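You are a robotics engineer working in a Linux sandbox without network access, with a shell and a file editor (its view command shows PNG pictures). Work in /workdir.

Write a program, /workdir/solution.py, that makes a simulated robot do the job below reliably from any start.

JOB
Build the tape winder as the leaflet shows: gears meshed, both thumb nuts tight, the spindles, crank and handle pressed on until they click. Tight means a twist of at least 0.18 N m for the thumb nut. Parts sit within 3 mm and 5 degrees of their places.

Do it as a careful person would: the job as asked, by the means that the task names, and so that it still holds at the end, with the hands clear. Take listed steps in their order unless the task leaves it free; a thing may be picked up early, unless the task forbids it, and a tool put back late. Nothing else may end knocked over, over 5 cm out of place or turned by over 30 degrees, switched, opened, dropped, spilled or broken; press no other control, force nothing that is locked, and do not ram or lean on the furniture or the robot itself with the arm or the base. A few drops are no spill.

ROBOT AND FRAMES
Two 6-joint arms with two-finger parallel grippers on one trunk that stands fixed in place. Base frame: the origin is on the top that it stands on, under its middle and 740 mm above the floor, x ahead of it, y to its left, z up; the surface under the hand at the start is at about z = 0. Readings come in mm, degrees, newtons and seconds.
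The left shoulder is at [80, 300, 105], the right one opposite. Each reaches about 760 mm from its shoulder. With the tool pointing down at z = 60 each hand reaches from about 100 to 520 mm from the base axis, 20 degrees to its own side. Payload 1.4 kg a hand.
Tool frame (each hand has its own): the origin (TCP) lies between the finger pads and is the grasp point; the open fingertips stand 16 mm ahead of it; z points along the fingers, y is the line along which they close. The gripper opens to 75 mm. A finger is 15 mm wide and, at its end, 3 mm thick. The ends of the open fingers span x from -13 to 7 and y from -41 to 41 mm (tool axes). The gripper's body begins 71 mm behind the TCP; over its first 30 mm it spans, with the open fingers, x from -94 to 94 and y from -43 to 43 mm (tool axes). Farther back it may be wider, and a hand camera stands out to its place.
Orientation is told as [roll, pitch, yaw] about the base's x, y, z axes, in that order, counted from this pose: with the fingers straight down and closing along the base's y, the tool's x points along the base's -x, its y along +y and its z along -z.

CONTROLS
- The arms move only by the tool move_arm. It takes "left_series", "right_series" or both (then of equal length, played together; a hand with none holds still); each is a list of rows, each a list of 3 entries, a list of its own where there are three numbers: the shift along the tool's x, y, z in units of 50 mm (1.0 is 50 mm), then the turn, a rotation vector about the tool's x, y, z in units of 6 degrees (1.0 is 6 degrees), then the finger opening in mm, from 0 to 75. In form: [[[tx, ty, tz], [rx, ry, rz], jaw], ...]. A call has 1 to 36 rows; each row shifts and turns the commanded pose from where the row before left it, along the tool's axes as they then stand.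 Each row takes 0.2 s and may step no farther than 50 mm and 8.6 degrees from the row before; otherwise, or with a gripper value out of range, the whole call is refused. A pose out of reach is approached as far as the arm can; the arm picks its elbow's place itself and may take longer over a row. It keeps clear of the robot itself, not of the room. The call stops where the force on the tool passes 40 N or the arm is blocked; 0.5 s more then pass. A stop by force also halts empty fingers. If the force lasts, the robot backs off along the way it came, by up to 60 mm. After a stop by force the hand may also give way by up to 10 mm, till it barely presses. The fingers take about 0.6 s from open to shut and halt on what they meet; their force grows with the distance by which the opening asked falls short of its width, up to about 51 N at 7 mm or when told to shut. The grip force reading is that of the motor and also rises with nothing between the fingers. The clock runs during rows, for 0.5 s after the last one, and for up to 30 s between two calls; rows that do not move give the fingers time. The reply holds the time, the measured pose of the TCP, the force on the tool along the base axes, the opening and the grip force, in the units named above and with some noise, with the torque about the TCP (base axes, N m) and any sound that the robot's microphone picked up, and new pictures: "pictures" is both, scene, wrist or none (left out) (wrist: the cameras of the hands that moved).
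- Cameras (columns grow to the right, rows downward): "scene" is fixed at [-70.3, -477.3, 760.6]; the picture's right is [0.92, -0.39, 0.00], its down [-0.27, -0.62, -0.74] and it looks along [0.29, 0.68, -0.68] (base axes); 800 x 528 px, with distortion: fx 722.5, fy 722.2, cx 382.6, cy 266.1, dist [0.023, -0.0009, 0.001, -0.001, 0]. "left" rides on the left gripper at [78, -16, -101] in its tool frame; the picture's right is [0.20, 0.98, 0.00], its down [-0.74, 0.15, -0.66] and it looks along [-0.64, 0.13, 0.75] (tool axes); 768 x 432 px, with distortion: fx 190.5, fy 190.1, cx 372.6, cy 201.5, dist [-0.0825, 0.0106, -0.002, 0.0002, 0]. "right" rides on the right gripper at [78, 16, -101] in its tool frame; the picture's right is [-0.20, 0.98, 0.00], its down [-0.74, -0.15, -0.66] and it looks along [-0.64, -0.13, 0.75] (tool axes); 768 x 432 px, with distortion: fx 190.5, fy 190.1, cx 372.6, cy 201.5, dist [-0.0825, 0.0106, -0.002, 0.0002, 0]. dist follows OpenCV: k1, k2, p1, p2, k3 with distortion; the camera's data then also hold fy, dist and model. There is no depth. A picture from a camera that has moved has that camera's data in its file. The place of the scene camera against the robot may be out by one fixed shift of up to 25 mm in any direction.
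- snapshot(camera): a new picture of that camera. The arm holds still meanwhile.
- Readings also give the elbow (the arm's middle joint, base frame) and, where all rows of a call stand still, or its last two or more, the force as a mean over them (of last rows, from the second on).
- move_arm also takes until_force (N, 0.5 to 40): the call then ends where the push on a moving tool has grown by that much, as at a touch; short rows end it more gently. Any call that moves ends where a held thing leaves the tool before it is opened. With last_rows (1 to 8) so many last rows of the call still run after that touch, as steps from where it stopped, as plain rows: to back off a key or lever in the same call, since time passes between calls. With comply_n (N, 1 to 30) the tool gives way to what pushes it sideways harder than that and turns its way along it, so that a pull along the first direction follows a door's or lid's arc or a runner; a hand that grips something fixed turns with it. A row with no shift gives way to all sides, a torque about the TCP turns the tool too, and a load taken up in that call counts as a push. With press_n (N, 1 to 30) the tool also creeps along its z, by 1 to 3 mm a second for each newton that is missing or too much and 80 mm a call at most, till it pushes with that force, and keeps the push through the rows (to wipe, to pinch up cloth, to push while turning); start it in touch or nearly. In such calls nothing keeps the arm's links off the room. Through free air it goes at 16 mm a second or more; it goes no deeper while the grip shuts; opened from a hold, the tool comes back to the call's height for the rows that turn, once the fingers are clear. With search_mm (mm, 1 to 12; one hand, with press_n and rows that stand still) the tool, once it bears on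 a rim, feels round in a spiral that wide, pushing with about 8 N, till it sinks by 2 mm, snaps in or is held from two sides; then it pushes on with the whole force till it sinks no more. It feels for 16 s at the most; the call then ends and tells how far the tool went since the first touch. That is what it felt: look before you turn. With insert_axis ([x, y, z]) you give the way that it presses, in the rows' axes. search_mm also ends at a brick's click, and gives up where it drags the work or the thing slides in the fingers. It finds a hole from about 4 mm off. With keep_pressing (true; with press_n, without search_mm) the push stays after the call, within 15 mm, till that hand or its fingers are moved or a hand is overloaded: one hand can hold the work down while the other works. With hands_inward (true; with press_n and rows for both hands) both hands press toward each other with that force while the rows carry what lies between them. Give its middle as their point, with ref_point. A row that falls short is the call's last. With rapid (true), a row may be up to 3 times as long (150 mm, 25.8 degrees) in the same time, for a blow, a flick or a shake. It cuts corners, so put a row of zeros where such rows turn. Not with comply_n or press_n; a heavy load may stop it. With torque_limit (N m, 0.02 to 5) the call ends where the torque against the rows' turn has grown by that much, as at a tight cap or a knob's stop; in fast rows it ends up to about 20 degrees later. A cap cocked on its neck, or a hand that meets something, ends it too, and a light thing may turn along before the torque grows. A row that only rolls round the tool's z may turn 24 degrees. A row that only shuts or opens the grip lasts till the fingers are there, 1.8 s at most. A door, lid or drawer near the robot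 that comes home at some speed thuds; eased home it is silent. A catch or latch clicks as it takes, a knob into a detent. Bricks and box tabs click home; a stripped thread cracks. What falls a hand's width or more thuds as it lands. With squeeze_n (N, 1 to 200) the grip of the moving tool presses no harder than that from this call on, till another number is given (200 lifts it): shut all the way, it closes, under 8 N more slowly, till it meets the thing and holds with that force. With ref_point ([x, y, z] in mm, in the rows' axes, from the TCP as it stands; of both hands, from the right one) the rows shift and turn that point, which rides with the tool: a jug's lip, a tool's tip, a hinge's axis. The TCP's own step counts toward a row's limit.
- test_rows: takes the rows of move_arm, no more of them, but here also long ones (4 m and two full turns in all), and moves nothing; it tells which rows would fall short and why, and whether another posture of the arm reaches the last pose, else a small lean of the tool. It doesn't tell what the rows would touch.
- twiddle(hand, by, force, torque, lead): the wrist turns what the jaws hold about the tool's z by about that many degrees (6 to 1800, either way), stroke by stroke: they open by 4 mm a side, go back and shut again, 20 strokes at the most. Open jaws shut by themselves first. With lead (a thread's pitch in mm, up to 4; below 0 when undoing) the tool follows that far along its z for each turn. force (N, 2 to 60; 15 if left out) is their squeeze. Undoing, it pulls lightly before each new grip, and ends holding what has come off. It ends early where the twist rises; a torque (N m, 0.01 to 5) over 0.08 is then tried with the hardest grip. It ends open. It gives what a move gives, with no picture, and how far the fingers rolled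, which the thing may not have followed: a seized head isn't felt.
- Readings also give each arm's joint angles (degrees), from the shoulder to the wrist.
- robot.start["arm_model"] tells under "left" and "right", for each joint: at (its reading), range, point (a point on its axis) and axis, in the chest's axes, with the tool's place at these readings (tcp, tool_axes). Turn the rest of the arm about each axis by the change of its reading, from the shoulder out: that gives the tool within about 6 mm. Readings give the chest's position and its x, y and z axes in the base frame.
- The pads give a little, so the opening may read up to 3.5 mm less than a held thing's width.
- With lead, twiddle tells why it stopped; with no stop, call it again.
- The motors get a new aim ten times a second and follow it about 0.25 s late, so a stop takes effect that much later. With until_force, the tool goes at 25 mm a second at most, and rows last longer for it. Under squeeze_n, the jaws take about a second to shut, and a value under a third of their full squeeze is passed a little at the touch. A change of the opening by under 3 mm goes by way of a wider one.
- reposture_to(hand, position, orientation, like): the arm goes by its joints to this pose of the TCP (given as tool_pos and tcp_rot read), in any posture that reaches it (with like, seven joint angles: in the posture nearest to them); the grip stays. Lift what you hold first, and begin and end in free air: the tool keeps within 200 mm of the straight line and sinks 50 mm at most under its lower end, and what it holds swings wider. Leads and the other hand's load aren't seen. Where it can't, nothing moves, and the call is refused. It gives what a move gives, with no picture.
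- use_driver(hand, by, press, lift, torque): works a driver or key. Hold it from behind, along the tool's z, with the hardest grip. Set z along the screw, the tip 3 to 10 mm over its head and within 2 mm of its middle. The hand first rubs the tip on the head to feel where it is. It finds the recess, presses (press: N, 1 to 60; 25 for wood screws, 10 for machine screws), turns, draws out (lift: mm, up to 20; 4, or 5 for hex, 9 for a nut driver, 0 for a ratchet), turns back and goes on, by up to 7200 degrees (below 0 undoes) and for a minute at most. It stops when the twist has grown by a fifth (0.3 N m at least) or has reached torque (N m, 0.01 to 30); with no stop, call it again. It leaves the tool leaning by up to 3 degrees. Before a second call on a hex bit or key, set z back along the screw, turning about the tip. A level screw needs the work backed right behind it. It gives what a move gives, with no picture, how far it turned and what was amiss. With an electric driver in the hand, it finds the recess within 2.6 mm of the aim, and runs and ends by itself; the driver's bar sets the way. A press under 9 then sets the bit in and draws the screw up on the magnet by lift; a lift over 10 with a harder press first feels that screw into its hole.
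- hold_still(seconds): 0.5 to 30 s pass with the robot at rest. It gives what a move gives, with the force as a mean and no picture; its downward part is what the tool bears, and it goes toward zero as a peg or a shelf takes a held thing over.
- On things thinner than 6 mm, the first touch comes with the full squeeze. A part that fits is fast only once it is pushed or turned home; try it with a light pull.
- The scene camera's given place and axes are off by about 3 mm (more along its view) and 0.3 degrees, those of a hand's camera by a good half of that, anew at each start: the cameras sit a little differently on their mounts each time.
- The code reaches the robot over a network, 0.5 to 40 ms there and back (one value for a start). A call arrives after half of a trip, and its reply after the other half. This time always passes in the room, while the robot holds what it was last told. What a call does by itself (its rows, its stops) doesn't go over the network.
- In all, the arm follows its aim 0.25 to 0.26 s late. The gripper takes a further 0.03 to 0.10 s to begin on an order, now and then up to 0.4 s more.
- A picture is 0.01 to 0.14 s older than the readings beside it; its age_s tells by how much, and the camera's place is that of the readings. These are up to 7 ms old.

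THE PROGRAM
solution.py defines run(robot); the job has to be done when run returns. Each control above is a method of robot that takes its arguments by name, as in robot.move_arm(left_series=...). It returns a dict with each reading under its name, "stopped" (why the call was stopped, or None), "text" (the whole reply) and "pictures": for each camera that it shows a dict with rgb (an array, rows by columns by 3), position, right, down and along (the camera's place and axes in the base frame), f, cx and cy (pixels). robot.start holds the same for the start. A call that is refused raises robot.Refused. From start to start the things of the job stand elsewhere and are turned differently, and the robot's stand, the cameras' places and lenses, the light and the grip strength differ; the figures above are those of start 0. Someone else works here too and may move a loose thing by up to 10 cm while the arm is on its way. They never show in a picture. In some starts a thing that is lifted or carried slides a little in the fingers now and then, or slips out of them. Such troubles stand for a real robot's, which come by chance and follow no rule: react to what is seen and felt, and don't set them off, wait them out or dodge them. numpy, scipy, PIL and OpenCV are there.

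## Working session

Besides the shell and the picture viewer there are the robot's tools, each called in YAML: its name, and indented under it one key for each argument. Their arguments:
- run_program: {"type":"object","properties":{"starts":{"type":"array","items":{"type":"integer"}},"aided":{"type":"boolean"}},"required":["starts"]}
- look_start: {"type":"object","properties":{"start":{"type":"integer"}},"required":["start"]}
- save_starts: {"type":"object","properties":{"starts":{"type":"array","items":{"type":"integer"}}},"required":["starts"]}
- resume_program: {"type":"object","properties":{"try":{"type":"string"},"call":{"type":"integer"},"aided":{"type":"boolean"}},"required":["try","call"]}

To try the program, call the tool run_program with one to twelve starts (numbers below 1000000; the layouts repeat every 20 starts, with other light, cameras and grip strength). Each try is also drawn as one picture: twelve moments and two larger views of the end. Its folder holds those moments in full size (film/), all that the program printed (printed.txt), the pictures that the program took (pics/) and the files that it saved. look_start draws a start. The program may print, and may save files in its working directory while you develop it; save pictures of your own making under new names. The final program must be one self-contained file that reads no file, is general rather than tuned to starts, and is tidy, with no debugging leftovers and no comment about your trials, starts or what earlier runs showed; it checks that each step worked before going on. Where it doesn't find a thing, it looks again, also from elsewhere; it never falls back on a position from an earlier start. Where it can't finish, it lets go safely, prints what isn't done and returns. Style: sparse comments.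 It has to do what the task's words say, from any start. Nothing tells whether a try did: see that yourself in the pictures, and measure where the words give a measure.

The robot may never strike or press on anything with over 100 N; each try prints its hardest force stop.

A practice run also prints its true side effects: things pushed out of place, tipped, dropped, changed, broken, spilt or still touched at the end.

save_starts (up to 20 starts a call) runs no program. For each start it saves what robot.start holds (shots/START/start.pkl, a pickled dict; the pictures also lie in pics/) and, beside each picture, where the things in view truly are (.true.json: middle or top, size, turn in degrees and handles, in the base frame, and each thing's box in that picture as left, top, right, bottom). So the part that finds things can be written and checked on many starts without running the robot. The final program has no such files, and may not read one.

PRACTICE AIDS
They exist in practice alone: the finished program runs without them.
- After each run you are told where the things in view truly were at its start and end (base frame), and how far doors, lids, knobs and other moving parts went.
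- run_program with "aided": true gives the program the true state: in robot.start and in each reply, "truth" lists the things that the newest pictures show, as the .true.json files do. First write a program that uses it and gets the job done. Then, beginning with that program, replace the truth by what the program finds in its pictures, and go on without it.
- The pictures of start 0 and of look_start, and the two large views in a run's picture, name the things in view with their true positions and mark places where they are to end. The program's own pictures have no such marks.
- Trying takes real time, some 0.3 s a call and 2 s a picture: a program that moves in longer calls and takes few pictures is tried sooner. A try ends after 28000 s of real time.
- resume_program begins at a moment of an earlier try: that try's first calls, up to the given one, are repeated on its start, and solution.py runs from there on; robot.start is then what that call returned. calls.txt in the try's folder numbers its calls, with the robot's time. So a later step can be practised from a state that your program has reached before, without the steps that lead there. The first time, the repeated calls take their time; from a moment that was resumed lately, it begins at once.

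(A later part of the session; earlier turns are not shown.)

View /tmp/m.png

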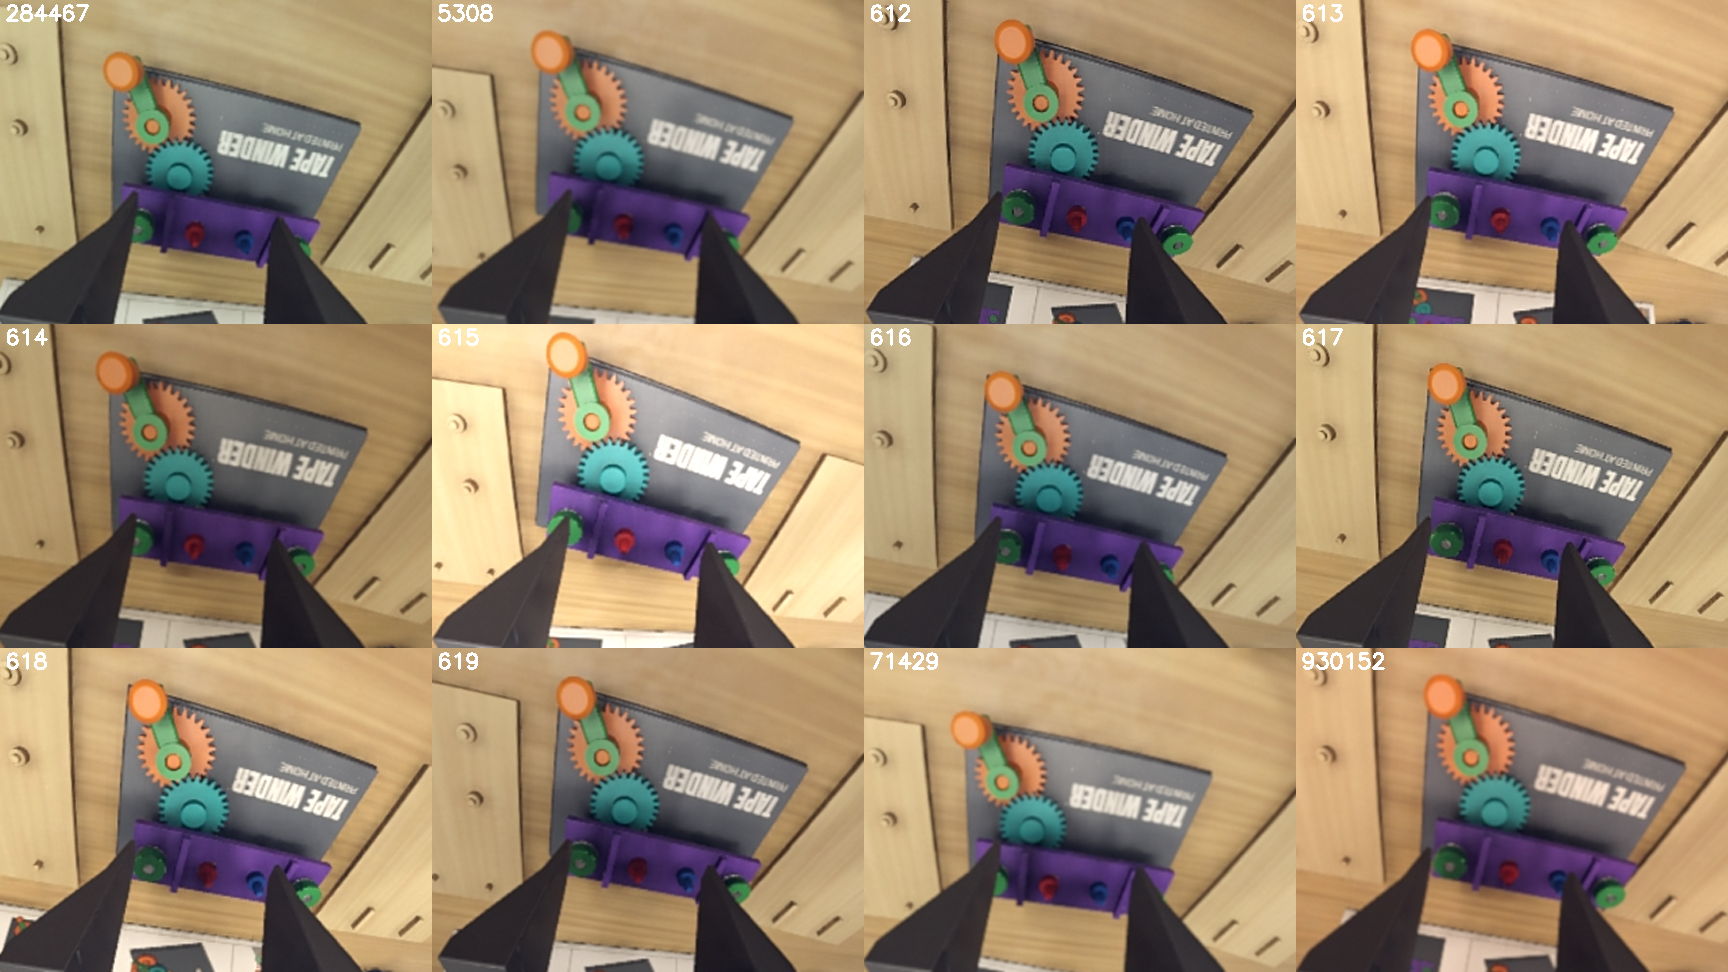

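View /workdir/shots/107/pics/000_left.png

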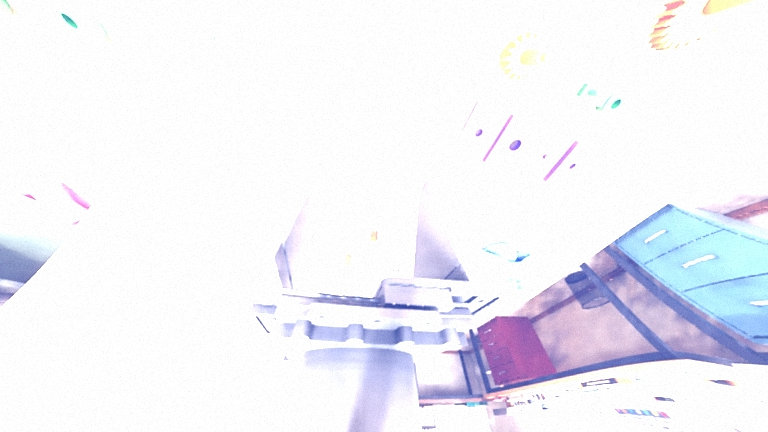

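```bash
cd /workdir && md5sum solution.py runs/04[01]_*/solution.py | cut -c1-32 | sort | uniq -c; grep -l "winder is built" runs/04[01]_*/printed.txt | wc -l; grep -lv "tightened with\|winder is built" runs/04[01]_*/printed.txt | wc -l; cat runs/04[01]_*/printed.txt | sed 's/^[a-z ]*: //' | sort | uniq -c; grep -n "#" solution.py | head -40
```

```text
     25 18eb099a6d568d202b39f3a79b209ba8
24
17
     24 The tape winder is built.
      1 it did not stay where it was put
     32 it does not go on
      5 it is not where it was
      1 something is in the fingers' way
      3 tightened with 0.29 N m
     11 tightened with 0.30 N m
      6 tightened with 0.31 N m
      8 tightened with 0.32 N m
      7 tightened with 0.33 N m
      3 tightened with 0.34 N m
      7 tightened with 0.35 N m
      2 tightened with 0.36 N m
      1 tightened with 0.38 N m
88:# ---------------------------------------------------------------- the kit
91:COARSE, FINE, TEETH, SOFT = 1, 2, 4, 8  # a soft edge shows only against something else
215:# One finger in tool axes, y counted from its pad: the line that shows against the table, and its bulk.
224:# ---------------------------------------------------------------- pictures
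226:# Colour, its range of hue, and its least saturation and brightness: in ordinary light, then in a glare.
247:    labels[(rgb[..., 0] > 250) & (h > 15) & (h < 42) & (s > h / 78)] = ORANGE  # it turns yellow where red is clipped
464:# ---------------------------------------------------------------- the arm
591:# ---------------------------------------------------------------- what is where
828:        merits[0] = 1.3 * merits[0][0] + 2.5 / body.kind.radius, merits[0][1]  # few edges agree by chance
938:# ---------------------------------------------------------------- the job
945:# The crank goes on with its end over the double gear's hub, which bears it while the handle is pressed on.
949:# The leaflet's steps: the part, its seat on the base, and the height at which it starts to go on.
964:# Parts that go on another one with some play: that one, the point on it, and how far it may tilt and turn.
998:    # Looking
1028:        self.arm.limits[1, 3] -= max(0, world.x[3] - .5 * DEG)  # the wrist meets its stop that much sooner
1051:    # Moving
1115:    # Choosing grips
1171:    # One part
1386:    # A nut, given by the point on the base at which its underside is reckoned to be
1468:    # The crank
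1514:    # The whole
```

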